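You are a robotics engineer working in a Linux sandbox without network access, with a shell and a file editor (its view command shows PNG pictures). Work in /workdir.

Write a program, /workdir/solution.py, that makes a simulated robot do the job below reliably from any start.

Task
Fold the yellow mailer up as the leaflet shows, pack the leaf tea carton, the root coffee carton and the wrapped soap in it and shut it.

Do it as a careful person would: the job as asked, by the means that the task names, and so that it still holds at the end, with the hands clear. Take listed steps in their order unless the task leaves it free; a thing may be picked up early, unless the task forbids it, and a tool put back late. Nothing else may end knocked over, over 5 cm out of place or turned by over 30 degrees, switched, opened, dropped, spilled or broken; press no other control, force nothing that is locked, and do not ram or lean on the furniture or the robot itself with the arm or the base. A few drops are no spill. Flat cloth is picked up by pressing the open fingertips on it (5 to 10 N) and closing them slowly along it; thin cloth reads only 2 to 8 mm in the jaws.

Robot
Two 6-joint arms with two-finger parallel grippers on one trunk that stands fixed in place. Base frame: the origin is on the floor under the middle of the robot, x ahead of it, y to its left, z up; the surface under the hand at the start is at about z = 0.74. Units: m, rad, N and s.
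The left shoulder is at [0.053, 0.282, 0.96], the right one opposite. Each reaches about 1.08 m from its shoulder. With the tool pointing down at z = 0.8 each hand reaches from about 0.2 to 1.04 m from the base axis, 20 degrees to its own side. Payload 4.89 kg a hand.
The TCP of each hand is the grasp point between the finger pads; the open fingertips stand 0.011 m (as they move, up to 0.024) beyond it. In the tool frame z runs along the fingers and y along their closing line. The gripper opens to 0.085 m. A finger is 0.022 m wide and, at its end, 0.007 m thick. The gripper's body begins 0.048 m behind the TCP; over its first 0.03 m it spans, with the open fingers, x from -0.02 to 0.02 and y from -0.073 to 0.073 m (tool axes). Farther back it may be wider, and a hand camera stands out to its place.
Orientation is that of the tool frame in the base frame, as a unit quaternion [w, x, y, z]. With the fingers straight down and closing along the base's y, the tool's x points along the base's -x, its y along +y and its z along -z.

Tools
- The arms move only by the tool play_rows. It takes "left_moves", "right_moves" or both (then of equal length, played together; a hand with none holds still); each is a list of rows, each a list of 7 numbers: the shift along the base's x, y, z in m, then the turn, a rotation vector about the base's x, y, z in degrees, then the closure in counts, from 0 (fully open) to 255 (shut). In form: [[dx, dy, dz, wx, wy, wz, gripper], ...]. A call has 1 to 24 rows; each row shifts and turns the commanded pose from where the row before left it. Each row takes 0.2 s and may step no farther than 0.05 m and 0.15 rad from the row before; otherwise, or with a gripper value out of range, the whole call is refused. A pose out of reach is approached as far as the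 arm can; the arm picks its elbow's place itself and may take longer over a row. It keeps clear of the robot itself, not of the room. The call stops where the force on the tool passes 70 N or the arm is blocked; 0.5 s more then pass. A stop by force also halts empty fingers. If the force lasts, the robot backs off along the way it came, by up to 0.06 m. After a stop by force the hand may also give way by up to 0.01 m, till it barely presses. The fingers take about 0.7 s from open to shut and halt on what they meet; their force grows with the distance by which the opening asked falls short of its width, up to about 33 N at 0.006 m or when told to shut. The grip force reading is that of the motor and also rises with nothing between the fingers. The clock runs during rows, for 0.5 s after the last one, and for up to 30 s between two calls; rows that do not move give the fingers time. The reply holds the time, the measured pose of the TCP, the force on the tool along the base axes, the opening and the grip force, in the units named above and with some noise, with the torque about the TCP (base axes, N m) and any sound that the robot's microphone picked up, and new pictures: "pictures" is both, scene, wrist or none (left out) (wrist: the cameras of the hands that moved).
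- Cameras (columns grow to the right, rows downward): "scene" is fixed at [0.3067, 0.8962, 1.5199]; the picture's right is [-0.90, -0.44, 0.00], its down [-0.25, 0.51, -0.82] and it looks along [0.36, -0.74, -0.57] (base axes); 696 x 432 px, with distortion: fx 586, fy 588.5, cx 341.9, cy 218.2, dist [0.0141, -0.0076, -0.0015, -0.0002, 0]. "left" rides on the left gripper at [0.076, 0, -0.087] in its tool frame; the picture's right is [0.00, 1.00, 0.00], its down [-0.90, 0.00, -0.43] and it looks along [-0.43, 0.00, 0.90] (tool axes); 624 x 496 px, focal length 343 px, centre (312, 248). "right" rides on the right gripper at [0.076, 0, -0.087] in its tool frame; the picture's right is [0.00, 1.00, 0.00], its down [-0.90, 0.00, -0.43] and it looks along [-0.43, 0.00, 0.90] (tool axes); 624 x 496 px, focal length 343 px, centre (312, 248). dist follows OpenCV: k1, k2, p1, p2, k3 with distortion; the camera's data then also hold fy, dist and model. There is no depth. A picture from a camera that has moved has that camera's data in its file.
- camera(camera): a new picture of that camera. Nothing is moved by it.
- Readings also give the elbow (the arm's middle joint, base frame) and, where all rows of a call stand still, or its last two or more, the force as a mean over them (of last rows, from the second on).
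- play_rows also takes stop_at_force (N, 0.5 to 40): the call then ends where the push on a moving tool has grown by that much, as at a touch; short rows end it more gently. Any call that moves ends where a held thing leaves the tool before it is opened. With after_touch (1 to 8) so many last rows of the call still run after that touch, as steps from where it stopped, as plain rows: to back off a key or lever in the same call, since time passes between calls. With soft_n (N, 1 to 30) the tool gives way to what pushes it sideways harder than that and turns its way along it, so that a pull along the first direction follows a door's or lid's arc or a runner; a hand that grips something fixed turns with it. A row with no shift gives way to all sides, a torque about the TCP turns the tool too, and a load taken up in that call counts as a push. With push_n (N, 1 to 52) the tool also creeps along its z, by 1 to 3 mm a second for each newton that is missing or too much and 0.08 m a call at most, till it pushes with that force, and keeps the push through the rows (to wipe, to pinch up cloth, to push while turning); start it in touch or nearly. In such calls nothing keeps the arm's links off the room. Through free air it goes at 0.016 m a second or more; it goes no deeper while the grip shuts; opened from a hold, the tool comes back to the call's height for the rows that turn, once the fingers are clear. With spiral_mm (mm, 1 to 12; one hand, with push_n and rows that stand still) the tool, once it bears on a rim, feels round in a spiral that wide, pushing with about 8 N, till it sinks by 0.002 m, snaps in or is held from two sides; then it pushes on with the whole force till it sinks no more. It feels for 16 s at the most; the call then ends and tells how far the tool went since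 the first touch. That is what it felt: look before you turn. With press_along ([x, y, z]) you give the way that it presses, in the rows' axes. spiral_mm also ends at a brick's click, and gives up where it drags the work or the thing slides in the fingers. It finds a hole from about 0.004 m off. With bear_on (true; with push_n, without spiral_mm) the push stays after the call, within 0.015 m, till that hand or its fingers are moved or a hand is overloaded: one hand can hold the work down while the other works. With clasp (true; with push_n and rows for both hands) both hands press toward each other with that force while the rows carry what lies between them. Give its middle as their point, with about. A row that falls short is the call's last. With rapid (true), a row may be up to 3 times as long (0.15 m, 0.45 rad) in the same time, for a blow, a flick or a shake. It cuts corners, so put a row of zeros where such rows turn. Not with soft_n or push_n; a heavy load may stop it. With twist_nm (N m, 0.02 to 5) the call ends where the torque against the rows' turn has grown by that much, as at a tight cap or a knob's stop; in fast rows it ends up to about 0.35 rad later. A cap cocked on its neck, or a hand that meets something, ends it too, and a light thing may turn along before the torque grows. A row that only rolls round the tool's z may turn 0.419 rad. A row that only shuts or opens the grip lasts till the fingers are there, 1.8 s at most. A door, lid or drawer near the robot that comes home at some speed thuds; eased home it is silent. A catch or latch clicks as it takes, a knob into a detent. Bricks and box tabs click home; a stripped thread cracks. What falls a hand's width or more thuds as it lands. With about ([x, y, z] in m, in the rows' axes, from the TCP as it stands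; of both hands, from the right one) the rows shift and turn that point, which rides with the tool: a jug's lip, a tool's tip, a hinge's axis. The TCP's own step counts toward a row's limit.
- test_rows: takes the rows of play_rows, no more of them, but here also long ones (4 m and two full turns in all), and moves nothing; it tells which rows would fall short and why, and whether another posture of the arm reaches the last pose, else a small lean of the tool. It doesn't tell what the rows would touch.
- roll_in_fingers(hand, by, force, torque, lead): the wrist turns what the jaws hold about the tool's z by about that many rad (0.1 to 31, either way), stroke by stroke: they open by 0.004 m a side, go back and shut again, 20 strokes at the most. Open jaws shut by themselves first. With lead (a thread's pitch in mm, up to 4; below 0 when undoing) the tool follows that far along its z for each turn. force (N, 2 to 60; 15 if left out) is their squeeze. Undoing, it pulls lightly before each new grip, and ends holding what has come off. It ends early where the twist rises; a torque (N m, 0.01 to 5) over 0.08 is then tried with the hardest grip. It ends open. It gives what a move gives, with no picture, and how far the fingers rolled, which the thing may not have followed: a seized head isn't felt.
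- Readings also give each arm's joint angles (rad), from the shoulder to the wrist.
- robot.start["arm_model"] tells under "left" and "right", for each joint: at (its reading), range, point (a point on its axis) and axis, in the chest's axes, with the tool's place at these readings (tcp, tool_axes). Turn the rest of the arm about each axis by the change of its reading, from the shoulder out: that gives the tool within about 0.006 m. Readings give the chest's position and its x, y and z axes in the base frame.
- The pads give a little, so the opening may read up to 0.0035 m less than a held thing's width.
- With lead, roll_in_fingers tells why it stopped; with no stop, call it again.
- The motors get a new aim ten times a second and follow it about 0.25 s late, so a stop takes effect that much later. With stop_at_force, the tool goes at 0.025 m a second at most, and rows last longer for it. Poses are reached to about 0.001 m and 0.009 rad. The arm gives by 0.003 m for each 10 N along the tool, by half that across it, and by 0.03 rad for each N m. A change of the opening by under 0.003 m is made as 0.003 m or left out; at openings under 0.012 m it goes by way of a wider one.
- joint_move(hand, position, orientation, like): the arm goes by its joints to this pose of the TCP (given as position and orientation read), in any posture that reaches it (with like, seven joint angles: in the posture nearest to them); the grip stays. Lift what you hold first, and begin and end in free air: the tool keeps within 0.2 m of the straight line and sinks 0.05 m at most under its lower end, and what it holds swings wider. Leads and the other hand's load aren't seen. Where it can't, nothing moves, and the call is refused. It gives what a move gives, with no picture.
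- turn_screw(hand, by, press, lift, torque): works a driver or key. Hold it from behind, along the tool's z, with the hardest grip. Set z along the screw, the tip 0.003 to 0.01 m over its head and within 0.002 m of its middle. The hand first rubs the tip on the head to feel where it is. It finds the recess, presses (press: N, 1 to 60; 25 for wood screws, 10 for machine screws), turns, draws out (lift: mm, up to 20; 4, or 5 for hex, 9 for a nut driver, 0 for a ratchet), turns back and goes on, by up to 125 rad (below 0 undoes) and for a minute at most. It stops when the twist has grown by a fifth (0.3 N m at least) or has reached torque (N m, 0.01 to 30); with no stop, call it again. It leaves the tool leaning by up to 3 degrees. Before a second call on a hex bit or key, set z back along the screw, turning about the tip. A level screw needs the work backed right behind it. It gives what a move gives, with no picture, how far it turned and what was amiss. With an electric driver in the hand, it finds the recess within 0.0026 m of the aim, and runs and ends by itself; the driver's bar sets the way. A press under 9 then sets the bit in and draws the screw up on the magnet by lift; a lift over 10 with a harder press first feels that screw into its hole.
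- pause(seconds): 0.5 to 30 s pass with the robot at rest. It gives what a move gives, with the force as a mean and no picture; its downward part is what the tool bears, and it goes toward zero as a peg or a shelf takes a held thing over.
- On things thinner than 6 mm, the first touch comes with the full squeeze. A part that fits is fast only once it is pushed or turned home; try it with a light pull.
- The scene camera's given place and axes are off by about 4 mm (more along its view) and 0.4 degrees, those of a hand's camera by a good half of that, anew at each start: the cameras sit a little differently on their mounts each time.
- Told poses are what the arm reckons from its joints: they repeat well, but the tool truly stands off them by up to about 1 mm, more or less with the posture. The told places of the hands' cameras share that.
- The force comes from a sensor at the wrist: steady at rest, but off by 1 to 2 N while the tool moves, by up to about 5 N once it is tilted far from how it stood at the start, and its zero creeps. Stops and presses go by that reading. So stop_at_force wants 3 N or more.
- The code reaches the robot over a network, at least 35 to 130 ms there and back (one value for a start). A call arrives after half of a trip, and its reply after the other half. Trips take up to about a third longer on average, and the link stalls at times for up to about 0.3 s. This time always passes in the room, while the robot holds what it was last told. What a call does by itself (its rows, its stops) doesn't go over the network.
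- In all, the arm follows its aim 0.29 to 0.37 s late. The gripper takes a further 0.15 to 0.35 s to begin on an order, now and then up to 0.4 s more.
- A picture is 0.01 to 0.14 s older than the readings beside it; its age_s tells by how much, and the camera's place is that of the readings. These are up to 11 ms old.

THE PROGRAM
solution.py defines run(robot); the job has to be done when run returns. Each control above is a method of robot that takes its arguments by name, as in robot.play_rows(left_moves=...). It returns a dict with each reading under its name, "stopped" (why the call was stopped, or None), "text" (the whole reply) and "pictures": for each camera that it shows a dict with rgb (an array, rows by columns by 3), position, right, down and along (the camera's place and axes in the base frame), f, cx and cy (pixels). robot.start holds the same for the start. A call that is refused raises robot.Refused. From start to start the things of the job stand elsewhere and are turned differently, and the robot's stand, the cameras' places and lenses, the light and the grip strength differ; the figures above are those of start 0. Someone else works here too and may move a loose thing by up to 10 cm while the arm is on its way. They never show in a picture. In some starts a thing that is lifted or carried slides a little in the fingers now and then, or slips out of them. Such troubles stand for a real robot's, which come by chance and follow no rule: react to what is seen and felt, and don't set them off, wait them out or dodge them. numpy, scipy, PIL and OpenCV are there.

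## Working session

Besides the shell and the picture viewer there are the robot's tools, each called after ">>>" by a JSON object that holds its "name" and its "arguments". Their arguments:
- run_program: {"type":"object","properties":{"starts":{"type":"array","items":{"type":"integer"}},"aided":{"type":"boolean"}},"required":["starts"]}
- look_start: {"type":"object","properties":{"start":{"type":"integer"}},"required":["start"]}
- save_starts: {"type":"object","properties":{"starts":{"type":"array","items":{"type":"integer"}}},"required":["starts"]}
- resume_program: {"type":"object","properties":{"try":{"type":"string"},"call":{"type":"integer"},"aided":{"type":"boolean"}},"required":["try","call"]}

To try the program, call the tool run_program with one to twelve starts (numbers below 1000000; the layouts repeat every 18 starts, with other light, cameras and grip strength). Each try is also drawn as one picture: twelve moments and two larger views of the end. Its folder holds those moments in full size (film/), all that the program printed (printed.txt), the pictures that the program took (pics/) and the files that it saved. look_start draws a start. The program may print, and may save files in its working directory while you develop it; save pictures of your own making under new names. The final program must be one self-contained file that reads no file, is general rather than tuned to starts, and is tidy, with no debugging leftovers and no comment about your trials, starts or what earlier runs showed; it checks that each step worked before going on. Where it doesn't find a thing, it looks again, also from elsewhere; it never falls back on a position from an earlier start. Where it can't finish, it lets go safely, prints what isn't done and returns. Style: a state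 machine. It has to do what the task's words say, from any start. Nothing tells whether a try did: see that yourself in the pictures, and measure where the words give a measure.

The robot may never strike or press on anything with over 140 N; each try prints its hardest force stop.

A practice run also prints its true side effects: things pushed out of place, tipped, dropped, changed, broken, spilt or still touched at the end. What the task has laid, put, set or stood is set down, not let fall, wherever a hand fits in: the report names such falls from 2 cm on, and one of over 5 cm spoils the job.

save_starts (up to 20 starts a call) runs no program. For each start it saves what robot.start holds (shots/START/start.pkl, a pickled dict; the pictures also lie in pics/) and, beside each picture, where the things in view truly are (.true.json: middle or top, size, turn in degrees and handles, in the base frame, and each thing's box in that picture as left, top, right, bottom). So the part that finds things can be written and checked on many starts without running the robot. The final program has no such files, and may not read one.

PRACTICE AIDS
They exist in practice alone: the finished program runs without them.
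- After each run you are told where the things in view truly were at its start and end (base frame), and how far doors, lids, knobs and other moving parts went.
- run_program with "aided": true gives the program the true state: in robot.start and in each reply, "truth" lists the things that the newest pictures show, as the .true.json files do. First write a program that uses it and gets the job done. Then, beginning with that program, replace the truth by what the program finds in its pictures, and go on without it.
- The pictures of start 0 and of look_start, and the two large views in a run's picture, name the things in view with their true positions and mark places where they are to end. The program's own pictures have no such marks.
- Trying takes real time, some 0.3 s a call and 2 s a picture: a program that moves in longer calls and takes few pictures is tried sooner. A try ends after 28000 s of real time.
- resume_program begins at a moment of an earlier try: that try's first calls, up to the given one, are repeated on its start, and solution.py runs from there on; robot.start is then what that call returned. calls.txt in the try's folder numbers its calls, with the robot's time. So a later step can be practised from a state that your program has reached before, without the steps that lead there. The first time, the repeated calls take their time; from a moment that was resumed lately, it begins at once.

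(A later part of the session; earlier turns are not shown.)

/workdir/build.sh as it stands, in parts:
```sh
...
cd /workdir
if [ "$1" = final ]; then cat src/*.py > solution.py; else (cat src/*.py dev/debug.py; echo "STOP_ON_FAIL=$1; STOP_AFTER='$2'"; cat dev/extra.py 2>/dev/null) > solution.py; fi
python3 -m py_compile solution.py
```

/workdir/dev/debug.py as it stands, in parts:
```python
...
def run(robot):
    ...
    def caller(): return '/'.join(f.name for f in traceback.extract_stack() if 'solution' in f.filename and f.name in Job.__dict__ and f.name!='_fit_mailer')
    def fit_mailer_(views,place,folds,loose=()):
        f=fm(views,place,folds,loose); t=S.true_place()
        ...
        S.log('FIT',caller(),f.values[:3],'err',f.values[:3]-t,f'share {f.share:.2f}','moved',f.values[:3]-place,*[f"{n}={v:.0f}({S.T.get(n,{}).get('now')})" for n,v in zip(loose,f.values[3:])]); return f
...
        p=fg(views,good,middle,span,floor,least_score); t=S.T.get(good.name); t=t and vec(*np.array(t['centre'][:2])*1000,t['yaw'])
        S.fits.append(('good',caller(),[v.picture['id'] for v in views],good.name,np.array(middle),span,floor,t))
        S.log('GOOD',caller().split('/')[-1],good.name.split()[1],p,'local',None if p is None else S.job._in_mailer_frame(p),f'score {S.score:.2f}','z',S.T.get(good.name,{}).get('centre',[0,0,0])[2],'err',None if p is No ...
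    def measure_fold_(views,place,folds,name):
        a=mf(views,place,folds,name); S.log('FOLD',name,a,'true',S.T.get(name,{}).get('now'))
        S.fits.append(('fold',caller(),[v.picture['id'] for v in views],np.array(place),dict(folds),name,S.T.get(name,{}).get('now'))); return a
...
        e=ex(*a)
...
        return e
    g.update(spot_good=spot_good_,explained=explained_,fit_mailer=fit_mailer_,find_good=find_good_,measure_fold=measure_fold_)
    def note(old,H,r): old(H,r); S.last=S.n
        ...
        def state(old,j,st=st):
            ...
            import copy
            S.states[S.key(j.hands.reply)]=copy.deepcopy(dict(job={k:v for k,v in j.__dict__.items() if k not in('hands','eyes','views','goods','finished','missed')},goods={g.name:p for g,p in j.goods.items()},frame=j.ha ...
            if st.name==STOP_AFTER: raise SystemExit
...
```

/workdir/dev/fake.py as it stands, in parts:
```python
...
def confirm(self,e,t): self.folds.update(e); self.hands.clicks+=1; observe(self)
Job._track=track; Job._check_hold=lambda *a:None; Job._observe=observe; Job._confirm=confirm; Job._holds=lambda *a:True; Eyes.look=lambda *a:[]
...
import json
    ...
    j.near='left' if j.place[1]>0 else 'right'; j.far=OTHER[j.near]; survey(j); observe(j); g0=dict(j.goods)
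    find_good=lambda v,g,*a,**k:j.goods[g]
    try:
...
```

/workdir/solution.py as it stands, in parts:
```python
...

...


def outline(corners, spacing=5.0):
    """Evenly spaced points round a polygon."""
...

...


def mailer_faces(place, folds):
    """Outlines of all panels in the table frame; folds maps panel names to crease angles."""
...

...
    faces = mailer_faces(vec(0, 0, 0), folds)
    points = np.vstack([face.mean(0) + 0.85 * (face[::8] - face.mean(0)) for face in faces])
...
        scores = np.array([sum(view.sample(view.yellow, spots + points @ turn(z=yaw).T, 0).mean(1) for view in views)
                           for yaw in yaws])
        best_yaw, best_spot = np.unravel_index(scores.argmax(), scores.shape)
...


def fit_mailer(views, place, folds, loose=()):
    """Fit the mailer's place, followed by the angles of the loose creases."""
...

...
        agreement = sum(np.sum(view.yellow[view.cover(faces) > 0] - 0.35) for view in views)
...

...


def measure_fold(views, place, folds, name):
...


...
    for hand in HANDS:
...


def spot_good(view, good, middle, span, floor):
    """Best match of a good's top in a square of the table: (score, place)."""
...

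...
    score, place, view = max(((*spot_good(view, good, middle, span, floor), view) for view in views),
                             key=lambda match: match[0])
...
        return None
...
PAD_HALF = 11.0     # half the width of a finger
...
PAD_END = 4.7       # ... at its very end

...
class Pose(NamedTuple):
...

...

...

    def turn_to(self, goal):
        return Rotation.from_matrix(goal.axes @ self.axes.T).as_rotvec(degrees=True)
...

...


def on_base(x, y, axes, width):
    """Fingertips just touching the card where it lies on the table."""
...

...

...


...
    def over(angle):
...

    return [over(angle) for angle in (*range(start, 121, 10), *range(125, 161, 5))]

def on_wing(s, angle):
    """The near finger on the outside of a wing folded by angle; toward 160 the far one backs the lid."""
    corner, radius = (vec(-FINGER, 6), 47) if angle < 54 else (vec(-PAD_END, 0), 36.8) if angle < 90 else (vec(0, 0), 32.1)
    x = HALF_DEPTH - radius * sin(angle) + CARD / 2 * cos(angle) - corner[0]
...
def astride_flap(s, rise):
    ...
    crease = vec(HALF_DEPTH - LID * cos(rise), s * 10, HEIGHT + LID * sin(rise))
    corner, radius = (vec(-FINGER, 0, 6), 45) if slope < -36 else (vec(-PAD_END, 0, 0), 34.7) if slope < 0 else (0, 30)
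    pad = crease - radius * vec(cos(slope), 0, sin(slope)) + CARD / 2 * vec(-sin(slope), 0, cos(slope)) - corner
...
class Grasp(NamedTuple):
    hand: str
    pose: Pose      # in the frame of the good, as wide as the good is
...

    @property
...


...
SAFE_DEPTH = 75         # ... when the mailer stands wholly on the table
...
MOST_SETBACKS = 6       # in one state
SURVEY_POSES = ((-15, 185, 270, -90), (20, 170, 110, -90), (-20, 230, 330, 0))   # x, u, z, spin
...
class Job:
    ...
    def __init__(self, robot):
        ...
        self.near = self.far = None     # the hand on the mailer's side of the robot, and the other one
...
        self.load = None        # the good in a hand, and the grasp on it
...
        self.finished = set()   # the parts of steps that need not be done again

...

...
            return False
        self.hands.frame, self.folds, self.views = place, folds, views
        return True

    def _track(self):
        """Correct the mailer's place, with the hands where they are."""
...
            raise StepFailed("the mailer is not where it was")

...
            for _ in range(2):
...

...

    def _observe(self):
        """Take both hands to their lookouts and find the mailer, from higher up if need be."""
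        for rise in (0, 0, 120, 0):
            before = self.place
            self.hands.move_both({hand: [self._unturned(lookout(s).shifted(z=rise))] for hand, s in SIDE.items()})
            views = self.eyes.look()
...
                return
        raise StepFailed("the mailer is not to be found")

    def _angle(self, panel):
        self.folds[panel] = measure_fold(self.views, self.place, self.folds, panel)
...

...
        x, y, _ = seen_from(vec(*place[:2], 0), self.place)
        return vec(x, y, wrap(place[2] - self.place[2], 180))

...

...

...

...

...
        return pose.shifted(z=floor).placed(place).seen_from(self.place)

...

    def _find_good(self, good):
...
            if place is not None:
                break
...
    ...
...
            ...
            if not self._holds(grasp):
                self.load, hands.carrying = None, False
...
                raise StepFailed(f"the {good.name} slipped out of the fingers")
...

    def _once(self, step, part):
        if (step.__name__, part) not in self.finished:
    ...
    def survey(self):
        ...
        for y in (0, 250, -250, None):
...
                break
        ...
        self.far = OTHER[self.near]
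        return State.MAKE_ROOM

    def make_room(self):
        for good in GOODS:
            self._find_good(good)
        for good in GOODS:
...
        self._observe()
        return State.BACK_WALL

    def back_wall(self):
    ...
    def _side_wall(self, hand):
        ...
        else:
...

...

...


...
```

View /workdir/tmp/a.png

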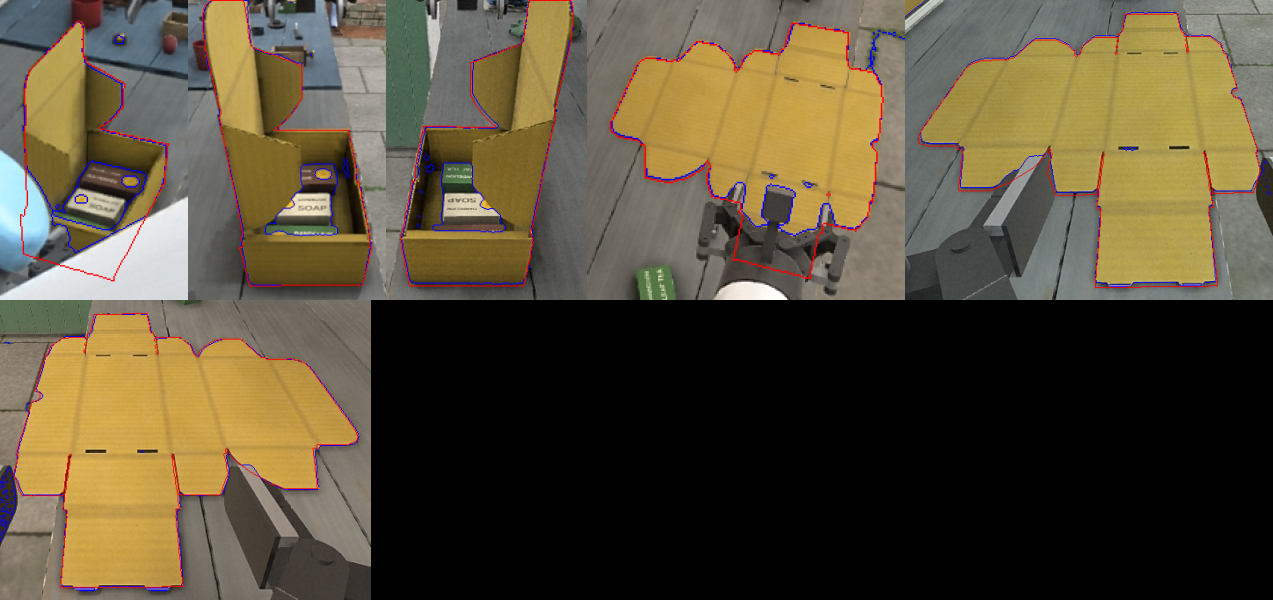

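```bash
cd /workdir && cp -r src tmp/src_040 && cat > tmp/e.py <<'E'
exec(open('dev/ed.py').read())
# ---- vision
between('b','def measure_fold','def spot_good','''def likeliest_folds(views, place, folds, changes):
    """The change of crease angles that explains the yellow in the views best; the smallest one on a tie."""
    def score(change):
        faces = mailer_faces(place, {**folds, **change})
        agreement = sum(np.sum(view.yellow[view.cover(faces) > 0] - 0.35) for view in views)
        return agreement - 2 * sum(abs(angle - folds.get(name, 0)) for name, angle in change.items())

    return max(changes, key=score)


def measure_fold(views, place, folds, name):
    """The angle of one crease."""
    rough = likeliest_folds(views, place, folds, [{name: angle} for angle in range(-30, 131, 10)])[name]
    return likeliest_folds(views, place, folds, [{name: rough + more} for more in range(-8, 9, 2)])[name]


def measure_folds(views, place, folds):
    """The angles of all creases. The three of a side wall move together, so they are first tried together."""
    folds = dict(folds)
    for hand in HANDS:
        folds.update(likeliest_folds(views, place, folds, [side_folds(hand, outer, roll)
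                                                           for outer in range(0, 91, 15) for roll in range(0, 181, 30)]))
    for name in list(PANELS)[1:]:
        folds[name] = measure_fold(views, place, folds, name)
    return folds


''')
sub('b','''def find_good(views, good, middle, span, floor=0.0):
    """The place of a good within span of middle, or None."""''','''def find_good(views, good, middle, span, floor=0.0, least_score=1.2):
    """The place of a good within span of middle, or None. One that does not lie flat and face up scores less."""''')
sub('b','if score < 1.2:','if score < least_score:')
sub('a','''def mailer_faces(''','''def side_folds(hand, outer, roll):
    """The crease angles of a side wall that is raised by outer, with its inner wall rolled over by roll."""
    return {f"{hand} outer wall": outer, f"{hand} wall top": roll / 2, f"{hand} inner wall": roll / 2}


def mailer_faces(''')
sub('a','''def outline(''','''def apart(a, b):
    """The distance in plan between two points or places."""
    return np.linalg.norm((a - b)[..., :2], axis=-1)


def outline(''')
# ---- hands
sub('c','''    def turn_to(self, goal):''','''    def at_height(self, z):
        return self.shifted(z=z - self.tip[2])

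    def strikes(self, points):
        """Whether any of the points is in the hand or between its fingers."""
        x, y, z = ((points - self.tip) @ self.axes).T
        half_x = np.interp(-z, [35, 70, 100, 110], [13, 21, 21, 57])
        half_y = np.interp(-z, [38, 44, 90], [self.width / 2 + 14, self.width / 2 + 29, 74])
        return np.any((z < 1) & (np.abs(x) < half_x) & (np.abs(y) < half_y))

    def turn_to(self, goal):''')
# ---- strokes
sub('d','''def on_base(''','''def overhead(y, x=0, z=280):
    """From here the hand's camera looks down on the goods."""
    return Pose(vec(x, y, z), DOWN, 85)


def on_base(''')
sub('d','''def roll_side_stroke(s):
    """Rolls the inner wall over the ears, the jaws coming down astride the side wall."""''','''def regain_side_stroke(s):
    """Stands up a side wall that is partly rolled and has sprung back, with the outer finger."""
    def behind(angle, outward=50, width=85, radius=48):
        u, z = HALF_WIDTH + radius * cos(angle) + 2 * sin(angle), radius * sin(angle)
        return inner_pad(s, ROLL_X, u - width * cos(outward), z + width * sin(outward), outward, 8, width)

    return ([behind(32, radius=130)] + [behind(angle) for angle in range(30, 91, 6)]
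            + [behind(90, 37, 54), behind(90, 15, 50), behind(90, 0, 48)])


def roll_side_stroke(s, start):
    """Rolls the inner wall over the ears from the angle start on, the jaws coming down astride the side wall."""''')
sub('d','(*range(10, 121, 10), *range(125, 161, 5))','(*range(start, 121, 10), *range(125, 161, 5))')
# ---- job
sub('e','''    pose: Pose      # in the frame of the good, as wide as the good is
''','''    pose: Pose      # in the frame of the good, as wide as the good is
    packable: bool  # whether the hand fits into the mailer with the good held so

    @property
    def heading(self):
        """The way that the fingers point, against the good's length."""
        return np.degrees(np.arctan2(self.pose.axes[1, 2], self.pose.axes[0, 2]))
''')
sub('e','''CARRY_HEIGHT = 32       # clears the other goods
''','''OVER_GOODS = 32         # a good carried this high clears the others
OVER_WALLS = 80         # ... and the mailer's walls
DROP_X, DROP_U = 5, 30  # where a carton is set down in the mailer, with room for the fingers
SLOT_U = 57             # ... and where it is pushed to
MOST_HANDLINGS = 10     # of one good
''')
sub('e','''        self.finished = set() ''','''        self.clicks_before = {}     # the clicks that had been heard before each side wall was begun
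        self.finished = set() ''')
between('e','    def _fit_mailer','    def _angle','''    def _fit_mailer(self, views, guess, folds):
        """Fit the mailer to the views from a guess, and adopt the result if it holds up."""
        loose = [name for name in ("back wall", "front wall") if name in folds]
        fit = fit_mailer(views, guess, folds, loose)
        place, folds = fit.values[:3], {**folds, **dict(zip(loose, fit.values[3:]))}
        if fit.share < 0.25 or explained(views, mailer_faces(place, folds)) < 0.88:
            return False
        self.hands.frame, self.folds, self.views = place, folds, views
        return True

    def _track(self):
        """Correct the mailer's place, with the hands where they are."""
        if not self._fit_mailer(self.eyes.look(), self.place, self.folds):
            raise StepFailed("the mailer is not where it was")

    def _refind(self, views):
        """Find the mailer in the views, though it may have moved and its creases may stand otherwise than thought."""
        def guesses():
            yield search_mailer(views, self.folds, self.place, 160, 60), self.folds
            folds = measure_folds(views, self.place, self.folds)
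            for _ in range(2):
                place = search_mailer(views, folds, self.place, 160, 60)
                folds = measure_folds(views, place, folds)
                yield place, folds

        return any(self._fit_mailer(views, *guess) for guess in guesses())

    def _observe(self):
        """Take both hands to their lookouts and find the mailer, from higher up if need be."""
        for rise in (0, 0, 120, 0):
            before = self.place
            self.hands.move_both({hand: [self._unturned(lookout(s).shifted(z=rise))] for hand, s in SIDE.items()})
            views = self.eyes.look()
            settled = self._fit_mailer(views, before, self.folds) and np.linalg.norm(self.place - before) < 8
            if (settled or self._refind(views)) and not rise and np.linalg.norm(self.place - before) < 20:
                return
        raise StepFailed("the mailer is not to be found")

''')
between('b','def search_mailer','def fit_mailer','''def search_mailer(views, folds, around, span, swing):
    """The place, within span mm and swing degrees of around, at which most of the mailer is seen as yellow."""
    faces = mailer_faces(vec(0, 0, 0), folds)
    points = np.vstack([face.mean(0) + 0.85 * (face[::8] - face.mean(0)) for face in faces])
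    for shifts, turns in ((np.arange(-span, span + 1, 20), np.arange(-swing, swing + 1, 10)),
                          (np.arange(-15, 16, 5), np.arange(-7.5, 8, 2.5))):
        spots, yaws = grid(around[0] + shifts, around[1] + shifts, 0).reshape(-1, 1, 3), around[2] + turns
        scores = np.array([sum(view.sample(view.yellow, spots + points @ turn(z=yaw).T, 0).mean(1) for view in views)
                           for yaw in yaws])
        best_yaw, best_spot = np.unravel_index(scores.argmax(), scores.shape)
        around = vec(*spots[best_spot, 0, :2], yaws[best_yaw])
    return around


''')
between('e','    def _find_good','    def _once','''    def _in_mailer_frame(self, place):
        x, y, _ = seen_from(vec(*place[:2], 0), self.place)
        return vec(x, y, wrap(place[2] - self.place[2], 180))

    def _inside(self, place):
        x, y, _ = self._in_mailer_frame(place)
        return abs(x) < HALF_DEPTH and abs(y) < HALF_WIDTH

    def _hand_for(self, place):
        return "left" if self._in_mailer_frame(place)[1] > 10 else "right"

    def _floor(self, place):
        return CARD if self._inside(place) else 0.0

    def _carry_height(self, place):
        return OVER_WALLS if self._inside(place) else OVER_GOODS

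    def _on_good(self, pose, place, floor):
        """A pose given in the frame of a good at place and at that height, in the mailer's frame."""
        return pose.shifted(z=floor).placed(place).seen_from(self.place)

    def _make_way(self, hand):
        """Take a hand that is over the mailer back to its own side."""
        if SIDE[hand] * self.hands.pose(hand).tip[1] < 150:
            self.hands.move(hand, self._unturned(overhead(SIDE[hand] * 260)))

    def _find_good(self, good):
        """Look for a good where it was last seen, then in and all round the mailer; returns its place."""
        last = self.goods.get(good)
        first = "left" if last is None else self._hand_for(last)
        looks = [(hand, overhead(SIDE[hand] * u, x)) for x, u in ((0, 260), (-80, 400)) for hand in (first, OTHER[first])]
        looks.insert(0 if last is not None and self._inside(last) else 2, (first, overhead(0, -15, 140)))
        views, place = [], None
        for hand, pose in looks:
            self._make_way(OTHER[hand])
            self.hands.move(hand, self._unturned(pose))
            views += self.eyes.look(hand)
            place = find_good(views[-1:], good, self.place, 500)
            if place is not None:
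                break
        if place is None and last is not None:
            place = find_good(views, good, last, 70, least_score=0.6)
        if place is None:
            raise StepFailed(f"the {good.name} is not to be found")
        self.goods[good] = place
        return place

    def _obstacles(self, good):
        """Points all over the mailer and the other goods, as far as they stand above the table."""
        faces = mailer_faces(self.place, self.folds) + [
            face for other, place in self.goods.items() if other != good for face in other.faces(place, self._floor(place))]
        points = np.vstack([face.mean(0) + part * (face - face.mean(0)) for face in faces for part in (1, 0.6, 0.2)])
        return points[points[:, 2] > 2 * CARD]

    def _choose_grasp(self, good, place):
        """A grasp in reach and with room for the fingers, one to pack with if that can be; else None."""
        hand, obstacles = self._hand_for(place), seen_from(self._obstacles(good), self.place)
        for quarter, lean in ((0, 20), (90, 28), (0, 38), (90, 38)):
            width = good.length if quarter else good.width
            for heading in sorted(wrap(place[2] + quarter + vec(0, 180)), key=lambda h: abs(h + 15 * SIDE[hand])):
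                spin = turn(z=heading - place[2])
                pose = Pose(spin @ vec(2, 0, 10), spin @ leaning(lean), width)
                there = self._on_good(pose, place, self._floor(place)).opened(min(width + 18, 85))
                if (abs(heading) < 130 and not there.strikes(obstacles)
                        and self.hands.reaches(hand, there.shifted(x=8, z=90), there.shifted(x=8))):
                    return Grasp(hand, pose, lean == 20)
        return None

    def _grip(self, good, grasp):
        """Take a close look at a good, grip it gently and lift it; tells whether that worked."""
        hands, hand, place = self.hands, grasp.hand, self.goods[good]
        floor, wide = self._floor(place), grasp.pose.opened(min(grasp.pose.width + 18, 85))
        self._make_way(OTHER[hand])
        above = self._on_good(wide, place, 90)
        if abs(above.tip[1]) < 220 and above.tip[0] < 150:      # turn the hand above the lid, not beside it
            hands.move(hand, hands.pose(hand).at_height(230), above.at_height(230))
        hands.move(hand, above, self._on_good(wide, place, 45))
        closer = find_good(self.eyes.look(hand), good, place, 20, floor, 0.6)
        if closer is not None and apart(closer, place) < 15 and abs(wrap(closer[2] - place[2], 180)) < 10:
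            place = self.goods[good] = vec(*closer[:2], place[2] + wrap(closer[2] - place[2], 180))
            if not hands.move(hand, self._on_good(wide, place, floor), step=6, touch=5):
                hands.move(hand, *[hands.pose(hand).opened(grasp.pose.width - 2.7)] * 2)
                if self._holds(grasp):
                    self.load, hands.carrying = (good, grasp), True
                    self._carry(self._on_good(grasp.pose, place, self._carry_height(place)))
                    return True
                hands.move(hand, *[hands.pose(hand).opened(wide.width)] * 3)
        hands.move(hand, self._on_good(wide, place, 130))
        return False

    def _pick(self, good):
        """One try at picking up a good where it was just found; tells whether it is now held.

        A good that lies awkwardly, so that there is no grasp or the last one failed right here, is drawn clear instead.
        """
        place, missed = self.goods[good], self.missed.pop(good, None)
        grasp = self._choose_grasp(good, place)
        if grasp is None or missed is not None and apart(place, missed) < 15:
            self._draw_clear(good)
        elif not self._grip(good, grasp):
            self.missed[good] = place
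        return self.load is not None

    def _draw_clear(self, good):
        """Draw a good to more open ground under a fingertip, which also lays one flat that leans or stands."""
        hands, place = self.hands, self.goods[good]
        hand, obstacles = self._hand_for(place), self._obstacles(good)

        def openness(spot):
            to_edge = seen_from(spot, self.edge)[0]
            return min(apart(obstacles, spot).min(), to_edge, 90) - 0.3 * max(0, spot[0] - 800)

        spots = [vec(*place[:2], 0) + turn(z=way) @ vec(far, 0, 0) for way in range(0, 360, 15) for far in (20, 35, 50)]
        goal = max((spot for spot in spots if self._inside(spot) == self._inside(place)), key=openness)
        start, end = (Pose(seen_from(vec(*spot[:2], 12), self.place), leaning(15), 0) for spot in (place, goal))
        start = start.toward(end, 5 / apart(place, goal))
        self._make_way(OTHER[hand])
        hands.move(hand, *[start.at_height(150)] * 3, start.at_height(80))
        if hands.move(hand, start, step=2.5, touch=4) and hands.tip(hand)[2] < HEIGHT - 4:
            hands.move(hand, end.at_height(hands.pose(hand).tip[2] - 2), step=5)
        hands.move(hand, hands.pose(hand).at_height(140))

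    def _holds(self, grasp):
        return self.hands.grip(grasp.hand) > 1.2 and abs(self.hands.width(grasp.hand) - grasp.pose.width) < 4

    def _carry(self, *path, **options):
        """Move the held good along a path and feel whether it is still there."""
        (good, grasp), hands = self.load, self.hands
        width = hands.pose(grasp.hand).width
        try:
            return hands.move(grasp.hand, *[pose.opened(width) for pose in path], **{"step": 25, **options})
        finally:
            if not self._holds(grasp):
                self.load, hands.carrying = None, False
                self.goods[good] = vec(*placed(hands.tip(grasp.hand), self.place)[:2], 0)
                raise StepFailed(f"the {good.name} slipped out of the fingers")

    def _carry_beside(self):
        """Bring the held good round the lid to the side of the mailer."""
        s, lifted = SIDE[self.load[1].hand], self.hands.pose(self.load[1].hand)
        self._carry(lifted.shifted(y=s * max(0, 240 - s * lifted.tip[1])),
                    Pose(vec(-10, s * 240, lifted.tip[2]), leaning(np.degrees(np.arccos(-lifted.axes[2, 2]))), 0))

    def _set_down(self, place):
        """Carry the held good to place, lower it till it rests there, and let go."""
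        (good, grasp), hands = self.load, self.hands
        hand, here = grasp.hand, hands.pose(grasp.hand)
        over, there = (self._on_good(grasp.pose, place, z) for z in (self._carry_height(place), self._floor(place)))
        level = max(here.tip[2], over.tip[2])
        self._carry(here.at_height(level), over.at_height(level).shifted(x=-12), over.shifted(z=-8))
        if self._carry(there, step=8, touch=5) and hands.tip(hand)[2] > there.tip[2] + 25:
            self._carry(over)
            raise StepFailed(f"something is in the way of the {good.name}")
        self.load, hands.carrying, self.goods[good] = None, False, place
        there = hands.pose(hand).opened(grasp.pose.width + 5)
        hands.move(hand, there, there, there, there.shifted(z=25), there.shifted(x=-10, z=90))

    def _in_the_way(self, spot, clearance):
        """Whether the blank comes that close to a spot when it is slid out over the table's edge."""
        tipping, overhang = self._at_depth(TIPPING_DEPTH), self._at_depth(OVERHANG_DEPTH)
        way = np.vstack([np.linspace(self.place, tipping, 8), np.linspace(tipping, overhang, 3)])
        return min(apart(np.vstack(mailer_faces(place, {})), spot).min() for place in way) < clearance

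    def _put_by(self):
        """Set the held good down lengthways, at the nearest spot in easy reach that is clear of everything."""
        good, grasp = self.load
        s = SIDE[grasp.hand]
        spots = placed(grid(np.arange(0, 221, 10), s * np.arange(220, 331, 10), 0), self._at_depth(TIPPING_DEPTH))
        others = [place for other, place in self.goods.items() if other != good]
        for spot in sorted(spots.reshape(-1, 3), key=lambda spot: apart(spot, self.goods[good])):
            if spot[0] < 860 and all(apart(spot, other) > 100 for other in others) and not self._in_the_way(spot, 55):
                yaw = min((0, 180), key=lambda yaw: abs(wrap(yaw + grasp.heading - 10 * s)))
                return self._set_down(vec(*spot[:2], yaw))
        raise StepFailed(f"there is no room for the {good.name}")

    def _put_in(self):
        """Set the held good down in the mailer."""
        good, grasp = self.load
        self._track()
        self._carry(self.hands.pose(grasp.hand).shifted(y=-SIDE[grasp.hand] * 60))
        self._set_down(vec(*placed(vec(DROP_X, DROP_U * good.slot, 0), self.place)[:2], self.place[2] - grasp.heading))

    def _push_aside(self, good):
        """Push a carton that lies in the mailer toward its side wall with the flat of a finger, which squares it."""
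        hands, hand = self.hands, self._hand_for(self.goods[good])
        x, y, yaw = self._in_mailer_frame(self.goods[good])
        touching = good.width / 2 + FINGER
        beside = Pose(vec(x + 2, y - good.slot * (touching + 8 + abs(yaw) / 3), 12), leaning(15), 0)
        pushed = Pose(vec(DROP_X + 2, good.slot * (SLOT_U - touching), 12), leaning(15), 0)
        self._make_way(OTHER[hand])
        hands.move(hand, *[beside.shifted(x=-8, z=60)] * 3, beside.shifted(z=20))
        hands.move(hand, beside, pushed, step=6)
        hands.move(hand, pushed.shifted(y=-5 * good.slot), beside.shifted(x=-10, z=80))

    def _stowed(self, good):
        """Whether a good lies in its part of the mailer, clear of where the flap and the wings come in."""
        place = self._in_mailer_frame(self.goods[good])
        x, y, _ = good.faces(place, 0)[0].T
        return -46 < x.min() and x.max() < 58 and np.abs(y).max() < 85 and good.slot * place[1] >= 52 * abs(good.slot)

    def _pack_good(self, good):
        for _ in range(MOST_HANDLINGS):
            x, y, yaw = self._in_mailer_frame(self._find_good(good))
            if self._stowed(good):
                return
            if abs(x - DROP_X) < 12 and 10 < good.slot * y < SLOT_U - 3 and abs(yaw) < 20:
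                self._push_aside(good)
            elif self._pick(good):
                self._carry_beside()
                self._put_in() if self.load[1].packable else self._put_by()
        raise StepFailed(f"the {good.name} does not get to its place")

    def _clear_good(self, good):
        """See to it that a good is out of the blank's way, and lies so that it can be packed later."""
        for _ in range(MOST_HANDLINGS):
            grasp = self._choose_grasp(good, self.goods[good])
            if grasp and grasp.packable and not any(
                    self._in_the_way(point, 8) for point in good.faces(self.goods[good], 0)[0][::3]):
                return
            if self._pick(good):
                self._put_by()
            self._find_good(good)
        raise StepFailed(f"the {good.name} does not get out of the way")

''')
sub('e','''        self.load = None        # the good''','''        self.missed = {}        # where the last try at gripping a good failed
        self.load = None        # the good''')
sub('c','''PAD_END = 4.7 ''','''FINGER = 13.0       # thickness of a finger
PAD_END = 4.7 ''')
sub('c','# thickness of a finger at its very end','# ... at its very end')
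sub('d','vec(-13, 6)','vec(-FINGER, 6)'); sub('d','vec(-13, 0, 6)','vec(-FINGER, 0, 6)')
sub('e','if self._search_mailer(views, vec(750, 0), 440, np.arange(-180, 180, 10)):','if self._fit_mailer(views, search_mailer(views, {}, vec(750, 0, 0), 440, 180), {}):')
between('e','''        for good in GOODS:
            seen = find_good''','''    def back_wall''','''        return State.MAKE_ROOM

    def make_room(self):
        for good in GOODS:
            self._find_good(good)
        for good in GOODS:
            self._clear_good(good)
        self._observe()
        return State.BACK_WALL

''')
between('e','''        self._slide(OVERHANG_DEPTH, 3.5, 1.2)''','''        pinch = Pose(''','''        clicks = self.clicks_before.setdefault(hand, hands.clicks)
        if self.folds.get(f"{hand} wall top", 0) + self.folds.get(f"{hand} inner wall", 0) < 50:
            self._slide(OVERHANG_DEPTH, 3.5, 1.2)
            raising, rolling = raise_side_stroke(s), roll_side_stroke(s, 10)
        else:
            raising, rolling = regain_side_stroke(s), roll_side_stroke(s, 120)
        self._pin_base(OTHER[hand])
        hands.move(hand, stand_by(s, leaning(40), 0), *raising, step=30)
        hands.move(hand, *rolling)
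        self.folds.update(side_folds(hand, 90, 180))
''')
sub('e','''        self.folds.update({f"{hand} wall top": 90, f"{hand} inner wall": 90})
''','')
sub('e','''            self._once(self._pack_good, good)
''','''            self._pack_good(good)
        if not all(self._find_good(good) is not None and self._stowed(good) for good in GOODS):
            raise StepFailed("a good has shifted in the mailer")
        for hand in HANDS:
            self._make_way(hand)
''')
sub('e','{f"{hand} wing": 97}, 15','{f"{hand} wing": 92}, 22')
between('e','''        above = on_flap(s, 0, 85, 45)''','''        hands.pause(2)''','''        start = max(0, self.folds.get("flap", 0))
        above = on_flap(s, start, 85, 45)
        hands.move(hand, above.shifted(x=-50, y=s * 170), above, on_flap(s, start, 25, 45))
        hands.move(hand, *[on_flap(s, start, 25, width) for width in (30, 15, 0, 0, 0)])
        if hands.width(hand) < 1.5:
            raise StepFailed("the flap is not between the fingers")
        hands.move(hand, *[on_flap(s, angle, 25, 0) for angle in range(5, 86, 5) if angle > start or angle == 85])
''')
sub('e','''        above = astride_flap(s, 90).shifted(z=35)
''','''        closing = [astride_flap(s, rise) for rise in np.linspace(np.clip(90 - self.folds.get("lid", 0), 24, 90), 24, 23)]
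        above = closing[0].shifted(z=35)
''')
sub('e','*[astride_flap(s, rise) for rise in range(90, 23, -3)]','*closing')
between('e','''        if self.load and self._holds(self.load[1]):''','''        self.load, hands.carrying = None, False
        for hand in sorted''','''        if self.load:
            with suppress(StepFailed, self.refused):
                self._carry_beside()
                self._set_down(self.goods[self.load[0]])
''')
sub('e','''                hands.move(hand, *[pose.opened(eased.width)] * 2, eased, clear,
                           clear.shifted(z=max(0, 150 - clear.tip[2])), step=20)''','''                high = clear.at_height(max(150, clear.tip[2]))
                hands.move(hand, *[pose.opened(eased.width)] * 2, eased, clear, high,
                           high.shifted(y=SIDE[hand] * max(0, 220 - SIDE[hand] * high.tip[1])), step=20)''')
between('e','''        for panel in PANELS:
            if panel != "base":''','''

def run''','''        self.folds = measure_folds(self.views, self.place, self.folds)
''')
# ---- debug layer
D='dev/debug.py'
sub(D,'''def find_good_(views,good,middle,span,floor=0.0):
        p=fg(views,good,middle,span,floor);''','''def find_good_(views,good,middle,span,floor=0.0,least_score=1.2):
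        p=fg(views,good,middle,span,floor,least_score);''')
sub(D,"S.log('GOOD',caller(),good.name,p,","S.log('GOOD',caller().split('/')[-1],good.name.split()[1],p,'local',None if p is None else S.job._in_mailer_frame(p),f'score {S.score:.2f}','z',S.T.get(good.name,{}).get('centre',[0,0,0])[2],")
sub(D,"    g.update(fit_mailer=","""    sg=g['spot_good']; ex=g['explained']
    def spot_good_(*a): r=sg(*a); S.score=r[0]; return r
    def explained_(*a):
        e=ex(*a)
        if e<0.95: S.log('EXPLAINED',round(e,3))
        return e
    g.update(spot_good=spot_good_,explained=explained_,fit_mailer=""")
sub(D,"'goods','finished')","'goods','finished','missed')")
sub('dev/fake.py',"Job._packed=lambda *a:vec(0,0,0); Eyes.look=lambda *a:[]","""Eyes.look=lambda *a:[]
_pa=Job._push_aside
def pa(j,g): _pa(j,g); j.goods[g]=vec(*placed(vec(5,57*g.slot,0),j.place)[:2],j.place[2])
Job._push_aside=pa""")
sub('dev/fake.py',"lambda v,g,*a:j.goods[g]","lambda v,g,*a,**k:j.goods[g]")
E
python3 tmp/e.py && echo "MOST_SETBACKS=4" > dev/extra.py && ./build.sh 0 && sed -i 's/0.33 if lim.argmin/0.2 if lim.argmin/' dev/fake.py && (seq 0 17 | xargs -P 2 -n 1 python3 dev/fake.py > tmp/fake.txt 2>&1; cut -c1-170 tmp/fake.txt | head -40); python3 -m pyflakes solution.py 2>&1 | head
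```

```text
1 561; 0 565; 3 561; 2 584; 4 560; 5 569; 6 564;      ('right ik', 'pack:1320/_pack_good:1148/_find_good:981') -0.035
     ('right limit2', 'pack:1320/_pack_good:1148/_find_good:981') 0.0
     ('right ik', 'pack:1321/<genexpr>:1321/_find_good:981') -0.035
     ('right limit2', 'pack:1321/<genexpr>:1321/_find_good:981') 0.0
7 577; 8 560; 9 563; 10 562; 11 595; 12 563; 13 578; 14 567; 15 564; 16 565; 17 581; 
python3.13: No module named pyflakes
```

```bash
cd /workdir && python3 - <<'E'
exec(open('dev/ed.py').read())
sub('e','''        return "left" if self._in_mailer_frame(place)[1] > 10 else "right"''','''        if self._inside(place):
            return self.near
        return "left" if self._in_mailer_frame(place)[1] > 0 else "right"''')
E
for n in 6 3 11; do python3 dev/fake.py $n | cut -c1-150; done; ./build.sh 0
```

```text
6 565; 
3 556; 
11 595; 
```

>>> {"name": "run_program", "arguments": {"starts": [24,25,26,31], "aided": true}}

```text
start 24: the program ran to its end; ended at 701 s after 431 calls; force stops 0; side effects: none; picture: runs/041_start24/film.png
truly, at the start (base frame, m): yellow mailer middle [0.776, 0.22, 0.741], turned -115.0 degrees; leaf tea carton middle [0.798, 0.549, 0.75], turned -77.0 degrees; yellow mailer inside top [0.78, 0.218, 0.743], turned -115.0 degrees; root coffee carton middle [0.914, -0.135, 0.75], turned -103.0 degrees; wrapped soap middle [0.787, -0.072, 0.749], turned 2.0 degrees; yellow mailer right inner wall middle [0.694, 0.041, 0.741], turned to 0.0 degrees (shut 90.0, open 0.0); yellow mailer right wall top middle [0.708, 0.071, 0.741], turned to 0.0 degrees (shut 90.0, open 0.0); yellow mailer right outer wall middle [0.722, 0.102, 0.741], turned to -0.0 degrees (shut 90.0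, open 0.0); yellow mailer right front ear middle [0.651, 0.146, 0.741], turned to -0.0 degrees (shut 90.0, open 0.0); yellow mailer right back ear middle [0.802, 0.077, 0.741], turned to 0.0 degrees (shut 90.0, open 0.0); crank knob middle [0.772, -0.325, 0.754], turned -90.0 degrees; yellow mailer right lid wing middle [0.883, 0.05, 0.741], turned to 0.0 degrees (shut 90.0, open 0.0); yellow mailer front wall middle [0.699, 0.255, 0.741], turned to 0.0 degrees (shut 90.0, open 0.0); yellow mailer left front ear middle [0.75, 0.362, 0.741], turned to -0.0 degrees (shut 90.0, open 0.0); mill drawer middle [0.753, -0.405, 0.758], turned -90.0 degrees; knurled nut middle [0.862, -0.325, 0.748], turned -90.0 degrees
truly, at the end (base frame, m): yellow mailer right wall top middle [0.724, 0.122, 0.802], turned to 94.9 degrees (shut 90.0, open 0.0); yellow mailer left wall top middle [0.723, 0.313, 0.803], turned to 81.8 degrees (shut 90.0, open 0.0); yellow mailer right outer wall middle [0.724, 0.119, 0.772], turned to 89.6 degrees (shut 90.0, open 0.0); yellow mailer left outer wall middle [0.723, 0.316, 0.772], turned to 89.6 degrees (shut 90.0, open 0.0); yellow mailer right lid wing middle [0.724, 0.131, 0.78], turned to 91.7 degrees (shut 90.0, open 0.0); yellow mailer left lid wing middle [0.723, 0.305, 0.78], turned to 89.3 degrees (shut 90.0, open 0.0); yellow mailer right inner wall middle [0.724, 0.126, 0.772], turned to 85.3 degrees (shut 90.0, open 0.0); yellow mailer left inner wall middle [0.723, 0.309, 0.773], turned to 97.5 degrees (shut 90.0, open 0.0); yellow mailer lid middle [0.724, 0.218, 0.802], turned to 89.3 degrees (shut 90.0, open 0.0); yellow mailer tuck flap middle [0.672, 0.217, 0.775], turned to 90.3 degrees (shut 90.0, open 0.0); yellow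 mailer back wall middle [0.777, 0.218, 0.772], turned to 91.1 degrees (shut 90.0, open 0.0); yellow mailer front wall middle [0.669, 0.217, 0.772], turned to 89.2 degrees (shut 90.0, open 0.0); crank knob middle [0.772, -0.325, 0.754], turned -90.0 degrees; knurled nut middle [0.862, -0.325, 0.748], turned -90.0 degrees; mill drawer middle [0.753, -0.405, 0.758], turned -90.0 degrees; mill hopper middle [0.947, -0.38, 0.765], turned -90.0 degrees
truly, parts that move: yellow mailer right inner wall turns from 90 (shut) to 0 (open) degrees: 0 at the start, 0 to 107.1 on the way, 85.3 at the end; yellow mailer right wall top turns from 90 (shut) to 0 (open) degrees: 0 at the start, -0.1 to 98.3 on the way, 94.9 at the end; yellow mailer right outer wall turns from 90 (shut) to 0 (open) degrees: -0 at the start, -0 to 90.2 on the way, 89.6 at the end; yellow mailer right front ear turns from 90 (shut) to 0 (open) degrees: -0 at the start, -32.7 to 156.4 on the way, 89.5 at the end; yellow mailer right back ear turns from 90 (shut) to 0 (open) degrees: 0 at the start, -16.4 to 151.1 on the way, 89.5 at the end; yellow mailer right lid wing turns from 90 (shut) to 0 (open) degrees: 0 at the start, -0.4 to 157.6 on the way, 91.7 at the end; yellow mailer front wall turns from 90 (shut) to 0 (open) degrees: 0 at the start, -2.9 to 148.3 on the way, 89.2 at the end; yellow mailer left front ear turns from 90 (shut) to 0 (open) degrees: -0 at the start, -32.7 to 152.9 on the way, 89.5 at the end
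The mailer is folded, packed and shut.

start 25: the program ran to its end; ended at 711 s after 444 calls; force stops 0; side effects: none; picture: runs/041_start25/film.png
truly, at the start (base frame, m): yellow mailer middle [0.782, -0.031, 0.741], turned -90.0 degrees; leaf tea carton middle [0.649, 0.2, 0.75], turned -147.0 degrees; yellow mailer inside top [0.786, -0.031, 0.743], turned -90.0 degrees; root coffee carton middle [0.659, -0.32, 0.75], turned -73.0 degrees; wrapped soap middle [0.975, -0.256, 0.749], turned -53.0 degrees; yellow mailer left front ear middle [0.698, 0.087, 0.741], turned to -0.0 degrees (shut 90.0, open 0.0); yellow mailer left inner wall middle [0.781, 0.165, 0.741], turned to 0.0 degrees (shut 90.0, open 0.0); yellow mailer left wall top middle [0.781, 0.132, 0.741], turned to 0.0 degrees (shut 90.0, open 0.0); crank knob middle [0.722, -0.525, 0.754], turned -90.0 degrees; yellow mailer left outer wall middle [0.781, 0.098, 0.741], turned to -0.0 degrees (shut 90.0, open 0.0); yellow mailer right front ear middle [0.7, -0.15, 0.741], turned to -0.0 degrees (shut 90.0, open 0.0); yellow mailer right inner wall middle [0.783, -0.227, 0.741], turned to 0.0 degrees (shut 90.0, open 0.0); yellow mailer right wall top middle [0.783, -0.194, 0.741], turned to 0.0 degrees (shut 90.0, open 0.0); mill drawer middle [0.703, -0.605, 0.758], turned -90.0 degrees; yellow mailer front wall middle [0.698, -0.032, 0.741], turned to 0.0 degrees (shut 90.0, open 0.0); yellow mailer right outer wall middle [0.783, -0.16, 0.741], turned to -0.0 degrees (shut 90.0, open 0.0)
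truly, at the end (base frame, m): yellow mailer left wall top middle [0.673, 0.071, 0.802], turned to 94.9 degrees (shut 90.0, open 0.0); yellow mailer right wall top middle [0.678, -0.12, 0.803], turned to 83.2 degrees (shut 90.0, open 0.0); yellow mailer left outer wall middle [0.673, 0.074, 0.772], turned to 89.6 degrees (shut 90.0, open 0.0); yellow mailer right outer wall middle [0.678, -0.123, 0.772], turned to 89.6 degrees (shut 90.0, open 0.0); yellow mailer right inner wall middle [0.678, -0.116, 0.773], turned to 96.1 degrees (shut 90.0, open 0.0); yellow mailer left inner wall middle [0.673, 0.067, 0.772], turned to 85.4 degrees (shut 90.0, open 0.0); yellow mailer left lid wing middle [0.674, 0.062, 0.778], turned to 92.3 degrees (shut 90.0, open 0.0); yellow mailer right lid wing middle [0.679, -0.111, 0.778], turned to 91.2 degrees (shut 90.0, open 0.0); yellow mailer lid middle [0.676, -0.025, 0.8], turned to 91.3 degrees (shut 90.0, open 0.0); yellow mailer back wall middle [0.729, -0.023, 0.772], turned to 91.2 degrees (shut 90.0, open 0.0); yellow mailer tuck flap middle [0.624, -0.026, 0.771], turned to 88.3 degrees (shut 90.0, open 0.0); yellow mailer front wall middle [0.621, -0.026, 0.772], turned to 89.2 degrees (shut 90.0, open 0.0); crank knob middle [0.722, -0.525, 0.754], turned -90.0 degrees; knurled nut middle [0.812, -0.525, 0.748], turned -90.0 degrees; mill drawer middle [0.703, -0.605, 0.758], turned -90.0 degrees; mill hopper middle [0.897, -0.58, 0.765], turned -90.0 degrees
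truly, parts that move: yellow mailer left front ear turns from 90 (shut) to 0 (open) degrees: -0 at the start, -43.7 to 154.9 on the way, 89.5 at the end; yellow mailer left inner wall turns from 90 (shut) to 0 (open) degrees: 0 at the start, 0 to 107.6 on the way, 85.4 at the end; yellow mailer left wall top turns from 90 (shut) to 0 (open) degrees: 0 at the start, -0.1 to 99.1 on the way, 94.9 at the end; yellow mailer left outer wall turns from 90 (shut) to 0 (open) degrees: -0 at the start, -0 to 90.4 on the way, 89.6 at the end; yellow mailer right front ear turns from 90 (shut) to 0 (open) degrees: -0 at the start, -43.7 to 156.9 on the way, 89.5 at the end; yellow mailer right inner wall turns from 90 (shut) to 0 (open) degrees: 0 at the start, 0 to 106.9 on the way, 96.1 at the end; yellow mailer right wall top turns from 90 (shut) to 0 (open) degrees: 0 at the start, -0.1 to 98.1 on the way, 83.2 at the end; yellow mailer front wall turns from 90 (shut) to 0 (open) degrees: 0 at the start, -2.9 to 150.9 on the way, 89.2 at the end
The mailer is folded, packed and shut.

start 26: the program ran to its end; ended at 94 s after 77 calls; force stops 0; side effects: none; picture: runs/041_start26/film.png
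truly, at the start (base frame, m): yellow mailer middle [0.754, 0.049, 0.741], turned -97.0 degrees; leaf tea carton middle [0.681, 0.331, 0.75], turned 164.0 degrees; yellow mailer inside top [0.758, 0.048, 0.743], turned -97.0 degrees; root coffee carton middle [0.694, -0.244, 0.75], turned 153.0 degrees; wrapped soap middle [0.922, -0.177, 0.749], turned 75.0 degrees; yellow mailer left front ear middle [0.686, 0.177, 0.741], turned to -0.0 degrees (shut 90.0, open 0.0); yellow mailer right inner wall middle [0.73, -0.146, 0.741], turned to 0.0 degrees (shut 90.0, open 0.0); yellow mailer right wall top middle [0.734, -0.113, 0.741], turned to 0.0 degrees (shut 90.0, open 0.0); yellow mailer right front ear middle [0.657, -0.059, 0.741], turned to -0.0 degrees (shut 90.0, open 0.0); yellow mailer right outer wall middle [0.738, -0.079, 0.741], turned to -0.0 degrees (shut 90.0, open 0.0); yellow mailer front wall middle [0.67, 0.059, 0.741], turned to 0.0 degrees (shut 90.0, open 0.0); yellow mailer left wall top middle [0.773, 0.211, 0.741], turned to 0.0 degrees (shut 90.0, open 0.0); yellow mailer left inner wall middle [0.777, 0.244, 0.741], turned to 0.0 degrees (shut 90.0, open 0.0); crank knob middle [0.722, -0.425, 0.754], turned -90.0 degrees; yellow mailer left outer wall middle [0.769, 0.177, 0.741], turned to -0.0 degrees (shut 90.0, open 0.0); yellow mailer right back ear middle [0.822, -0.079, 0.741], turned to 0.0 degrees (shut 90.0, open 0.0)
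truly, at the end (base frame, m): yellow mailer middle [0.754, 0.049, 0.741], turned -97.0 degrees; leaf tea carton middle [0.681, 0.331, 0.75], turned 164.0 degrees; yellow mailer inside top [0.758, 0.048, 0.743], turned -97.0 degrees; root coffee carton middle [0.694, -0.244, 0.75], turned 153.0 degrees; wrapped soap middle [0.922, -0.177, 0.749], turned 75.0 degrees; yellow mailer left inner wall middle [0.777, 0.244, 0.741], turned to 0.0 degrees (shut 90.0, open 0.0); yellow mailer left lid wing middle [0.933, 0.137, 0.741], turned to 0.0 degrees (shut 90.0, open 0.0); yellow mailer left wall top middle [0.773, 0.211, 0.741], turned to 0.0 degrees (shut 90.0, open 0.0); yellow mailer left back ear middle [0.851, 0.157, 0.741], turned to 0.0 degrees (shut 90.0, open 0.0); yellow mailer left outer wall middle [0.769, 0.177, 0.741], turned to -0.0 degrees (shut 90.0, open 0.0); yellow mailer right inner wall middle [0.73, -0.146, 0.741], turned to 0.0 degrees (shut 90.0, open 0.0); yellow mailer right wall top middle [0.734, -0.113, 0.741], turned to 0.0 degrees (shut 90.0, open 0.0); yellow mailer left front ear middle [0.686, 0.177, 0.741], turned to -0.0 degrees (shut 90.0, open 0.0); yellow mailer right outer wall middle [0.738, -0.079, 0.741], turned to -0.0 degrees (shut 90.0, open 0.0); yellow mailer right back ear middle [0.822, -0.079, 0.741], turned to 0.0 degrees (shut 90.0, open 0.0); yellow mailer lid middle [0.92, 0.029, 0.741], turned to -0.0 degrees (shut 90.0, open 0.0)
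truly, parts that move: yellow mailer left front ear turns from 90 (shut) to 0 (open) degrees: -0 at the start, -0 to -0 on the way, -0 at the end; yellow mailer right inner wall turns from 90 (shut) to 0 (open) degrees: 0 at the start, 0 to 0 on the way, 0 at the end; yellow mailer right wall top turns from 90 (shut) to 0 (open) degrees: 0 at the start, 0 to 0 on the way, 0 at the end; yellow mailer right front ear turns from 90 (shut) to 0 (open) degrees: -0 at the start, -0 to -0 on the way, -0 at the end; yellow mailer right outer wall turns from 90 (shut) to 0 (open) degrees: -0 at the start, -0 to -0 on the way, -0 at the end; yellow mailer front wall turns from 90 (shut) to 0 (open) degrees: 0 at the start, 0 to 0 on the way, 0 at the end; yellow mailer left wall top turns from 90 (shut) to 0 (open) degrees: 0 at the start, 0 to 0 on the way, 0 at the end; yellow mailer left inner wall turns from 90 (shut) to 0 (open) degrees: 0 at the start, 0 to 0 on the way, 0 at the end
Setback while making room for the blank: the arm could not finish its move (out of reach).
Setback while making room for the blank: the arm could not finish its move (out of reach).
Setback while making room for the blank: the arm could not finish its move (out of reach).
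Setback while making room for the blank: the arm could not finish its move (out of reach).
Not done: making room for the blank; raising the back wall; raising the front wall; folding the ears in; rolling the side walls in; packing the goods; folding the lid's wings; folding the tuck flap; shutting the lid.

start 31: the program ran to its end; ended at 712 s after 459 calls; force stops 0; side effects: none; picture: runs/041_start31/film.png
truly, at the start (base frame, m): yellow mailer middle [0.746, 0.081, 0.741], turned -104.0 degrees; leaf tea carton middle [0.669, 0.309, 0.75], turned 71.0 degrees; yellow mailer inside top [0.75, 0.08, 0.743], turned -104.0 degrees; root coffee carton middle [0.664, -0.228, 0.75], turned -154.0 degrees; wrapped soap middle [0.887, -0.157, 0.749], turned 119.0 degrees; crank knob middle [0.722, -0.375, 0.754], turned -90.0 degrees; mill drawer middle [0.703, -0.455, 0.758], turned -90.0 degrees; knurled nut middle [0.812, -0.375, 0.748], turned -90.0 degrees; yellow mailer right inner wall middle [0.7, -0.11, 0.741], turned to 0.0 degrees (shut 90.0, open 0.0); yellow mailer left front ear middle [0.693, 0.216, 0.741], turned to -0.0 degrees (shut 90.0, open 0.0); yellow mailer right wall top middle [0.708, -0.078, 0.741], turned to 0.0 degrees (shut 90.0, open 0.0); yellow mailer left wall top middle [0.784, 0.239, 0.741], turned to 0.0 degrees (shut 90.0, open 0.0); yellow mailer left inner wall middle [0.792, 0.271, 0.741], turned to 0.0 degrees (shut 90.0, open 0.0); yellow mailer left outer wall middle [0.776, 0.206, 0.741], turned to -0.0 degrees (shut 90.0, open 0.0); yellow mailer front wall middle [0.664, 0.1, 0.741], turned to 0.0 degrees (shut 90.0, open 0.0); yellow mailer right outer wall middle [0.716, -0.045, 0.741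], turned to -0.0 degrees (shut 90.0, open 0.0)
truly, at the end (base frame, m): yellow mailer left wall top middle [0.673, 0.169, 0.803], turned to 81.3 degrees (shut 90.0, open 0.0); yellow mailer right wall top middle [0.682, -0.021, 0.802], turned to 94.9 degrees (shut 90.0, open 0.0); yellow mailer right outer wall middle [0.683, -0.024, 0.772], turned to 89.6 degrees (shut 90.0, open 0.0); yellow mailer left outer wall middle [0.672, 0.173, 0.772], turned to 89.6 degrees (shut 90.0, open 0.0); yellow mailer left inner wall middle [0.673, 0.166, 0.774], turned to 97.9 degrees (shut 90.0, open 0.0); yellow mailer left lid wing middle [0.674, 0.161, 0.778], turned to 89.9 degrees (shut 90.0, open 0.0); yellow mailer right inner wall middle [0.682, -0.017, 0.772], turned to 85.5 degrees (shut 90.0, open 0.0); yellow mailer right lid wing middle [0.683, -0.01, 0.779], turned to 97.6 degrees (shut 90.0, open 0.0); yellow mailer lid middle [0.678, 0.074, 0.801], turned to 90.8 degrees (shut 90.0, open 0.0); crank knob middle [0.722, -0.375, 0.754], turned -90.0 degrees; yellow mailer tuck flap middle [0.626, 0.072, 0.772], turned to 88.8 degrees (shut 90.0, open 0.0); yellow mailer front wall middle [0.623, 0.072, 0.772], turned to 89.2 degrees (shut 90.0, open 0.0); yellow mailer back wall middle [0.731, 0.077, 0.772], turned to 91.1 degrees (shut 90.0, open 0.0); knurled nut middle [0.812, -0.375, 0.748], turned -90.0 degrees; mill drawer middle [0.703, -0.455, 0.758], turned -90.0 degrees; mill hopper middle [0.897, -0.43, 0.765], turned -90.0 degrees
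truly, parts that move: yellow mailer right inner wall turns from 90 (shut) to 0 (open) degrees: 0 at the start, 0 to 108.3 on the way, 85.5 at the end; yellow mailer left front ear turns from 90 (shut) to 0 (open) degrees: -0 at the start, -38.8 to 155.6 on the way, 89.5 at the end; yellow mailer right wall top turns from 90 (shut) to 0 (open) degrees: 0 at the start, -0.1 to 98.7 on the way, 94.9 at the end; yellow mailer left wall top turns from 90 (shut) to 0 (open) degrees: 0 at the start, -0.1 to 98.4 on the way, 81.3 at the end; yellow mailer left inner wall turns from 90 (shut) to 0 (open) degrees: 0 at the start, 0 to 108.8 on the way, 97.9 at the end; yellow mailer left outer wall turns from 90 (shut) to 0 (open) degrees: -0 at the start, -0 to 89.9 on the way, 89.6 at the end; yellow mailer front wall turns from 90 (shut) to 0 (open) degrees: 0 at the start, -2.8 to 149.7 on the way, 89.2 at the end; yellow mailer right outer wall turns from 90 (shut) to 0 (open) degrees: -0 at the start, -0 to 90.2 on the way, 89.6 at the end
The mailer is folded, packed and shut.
```

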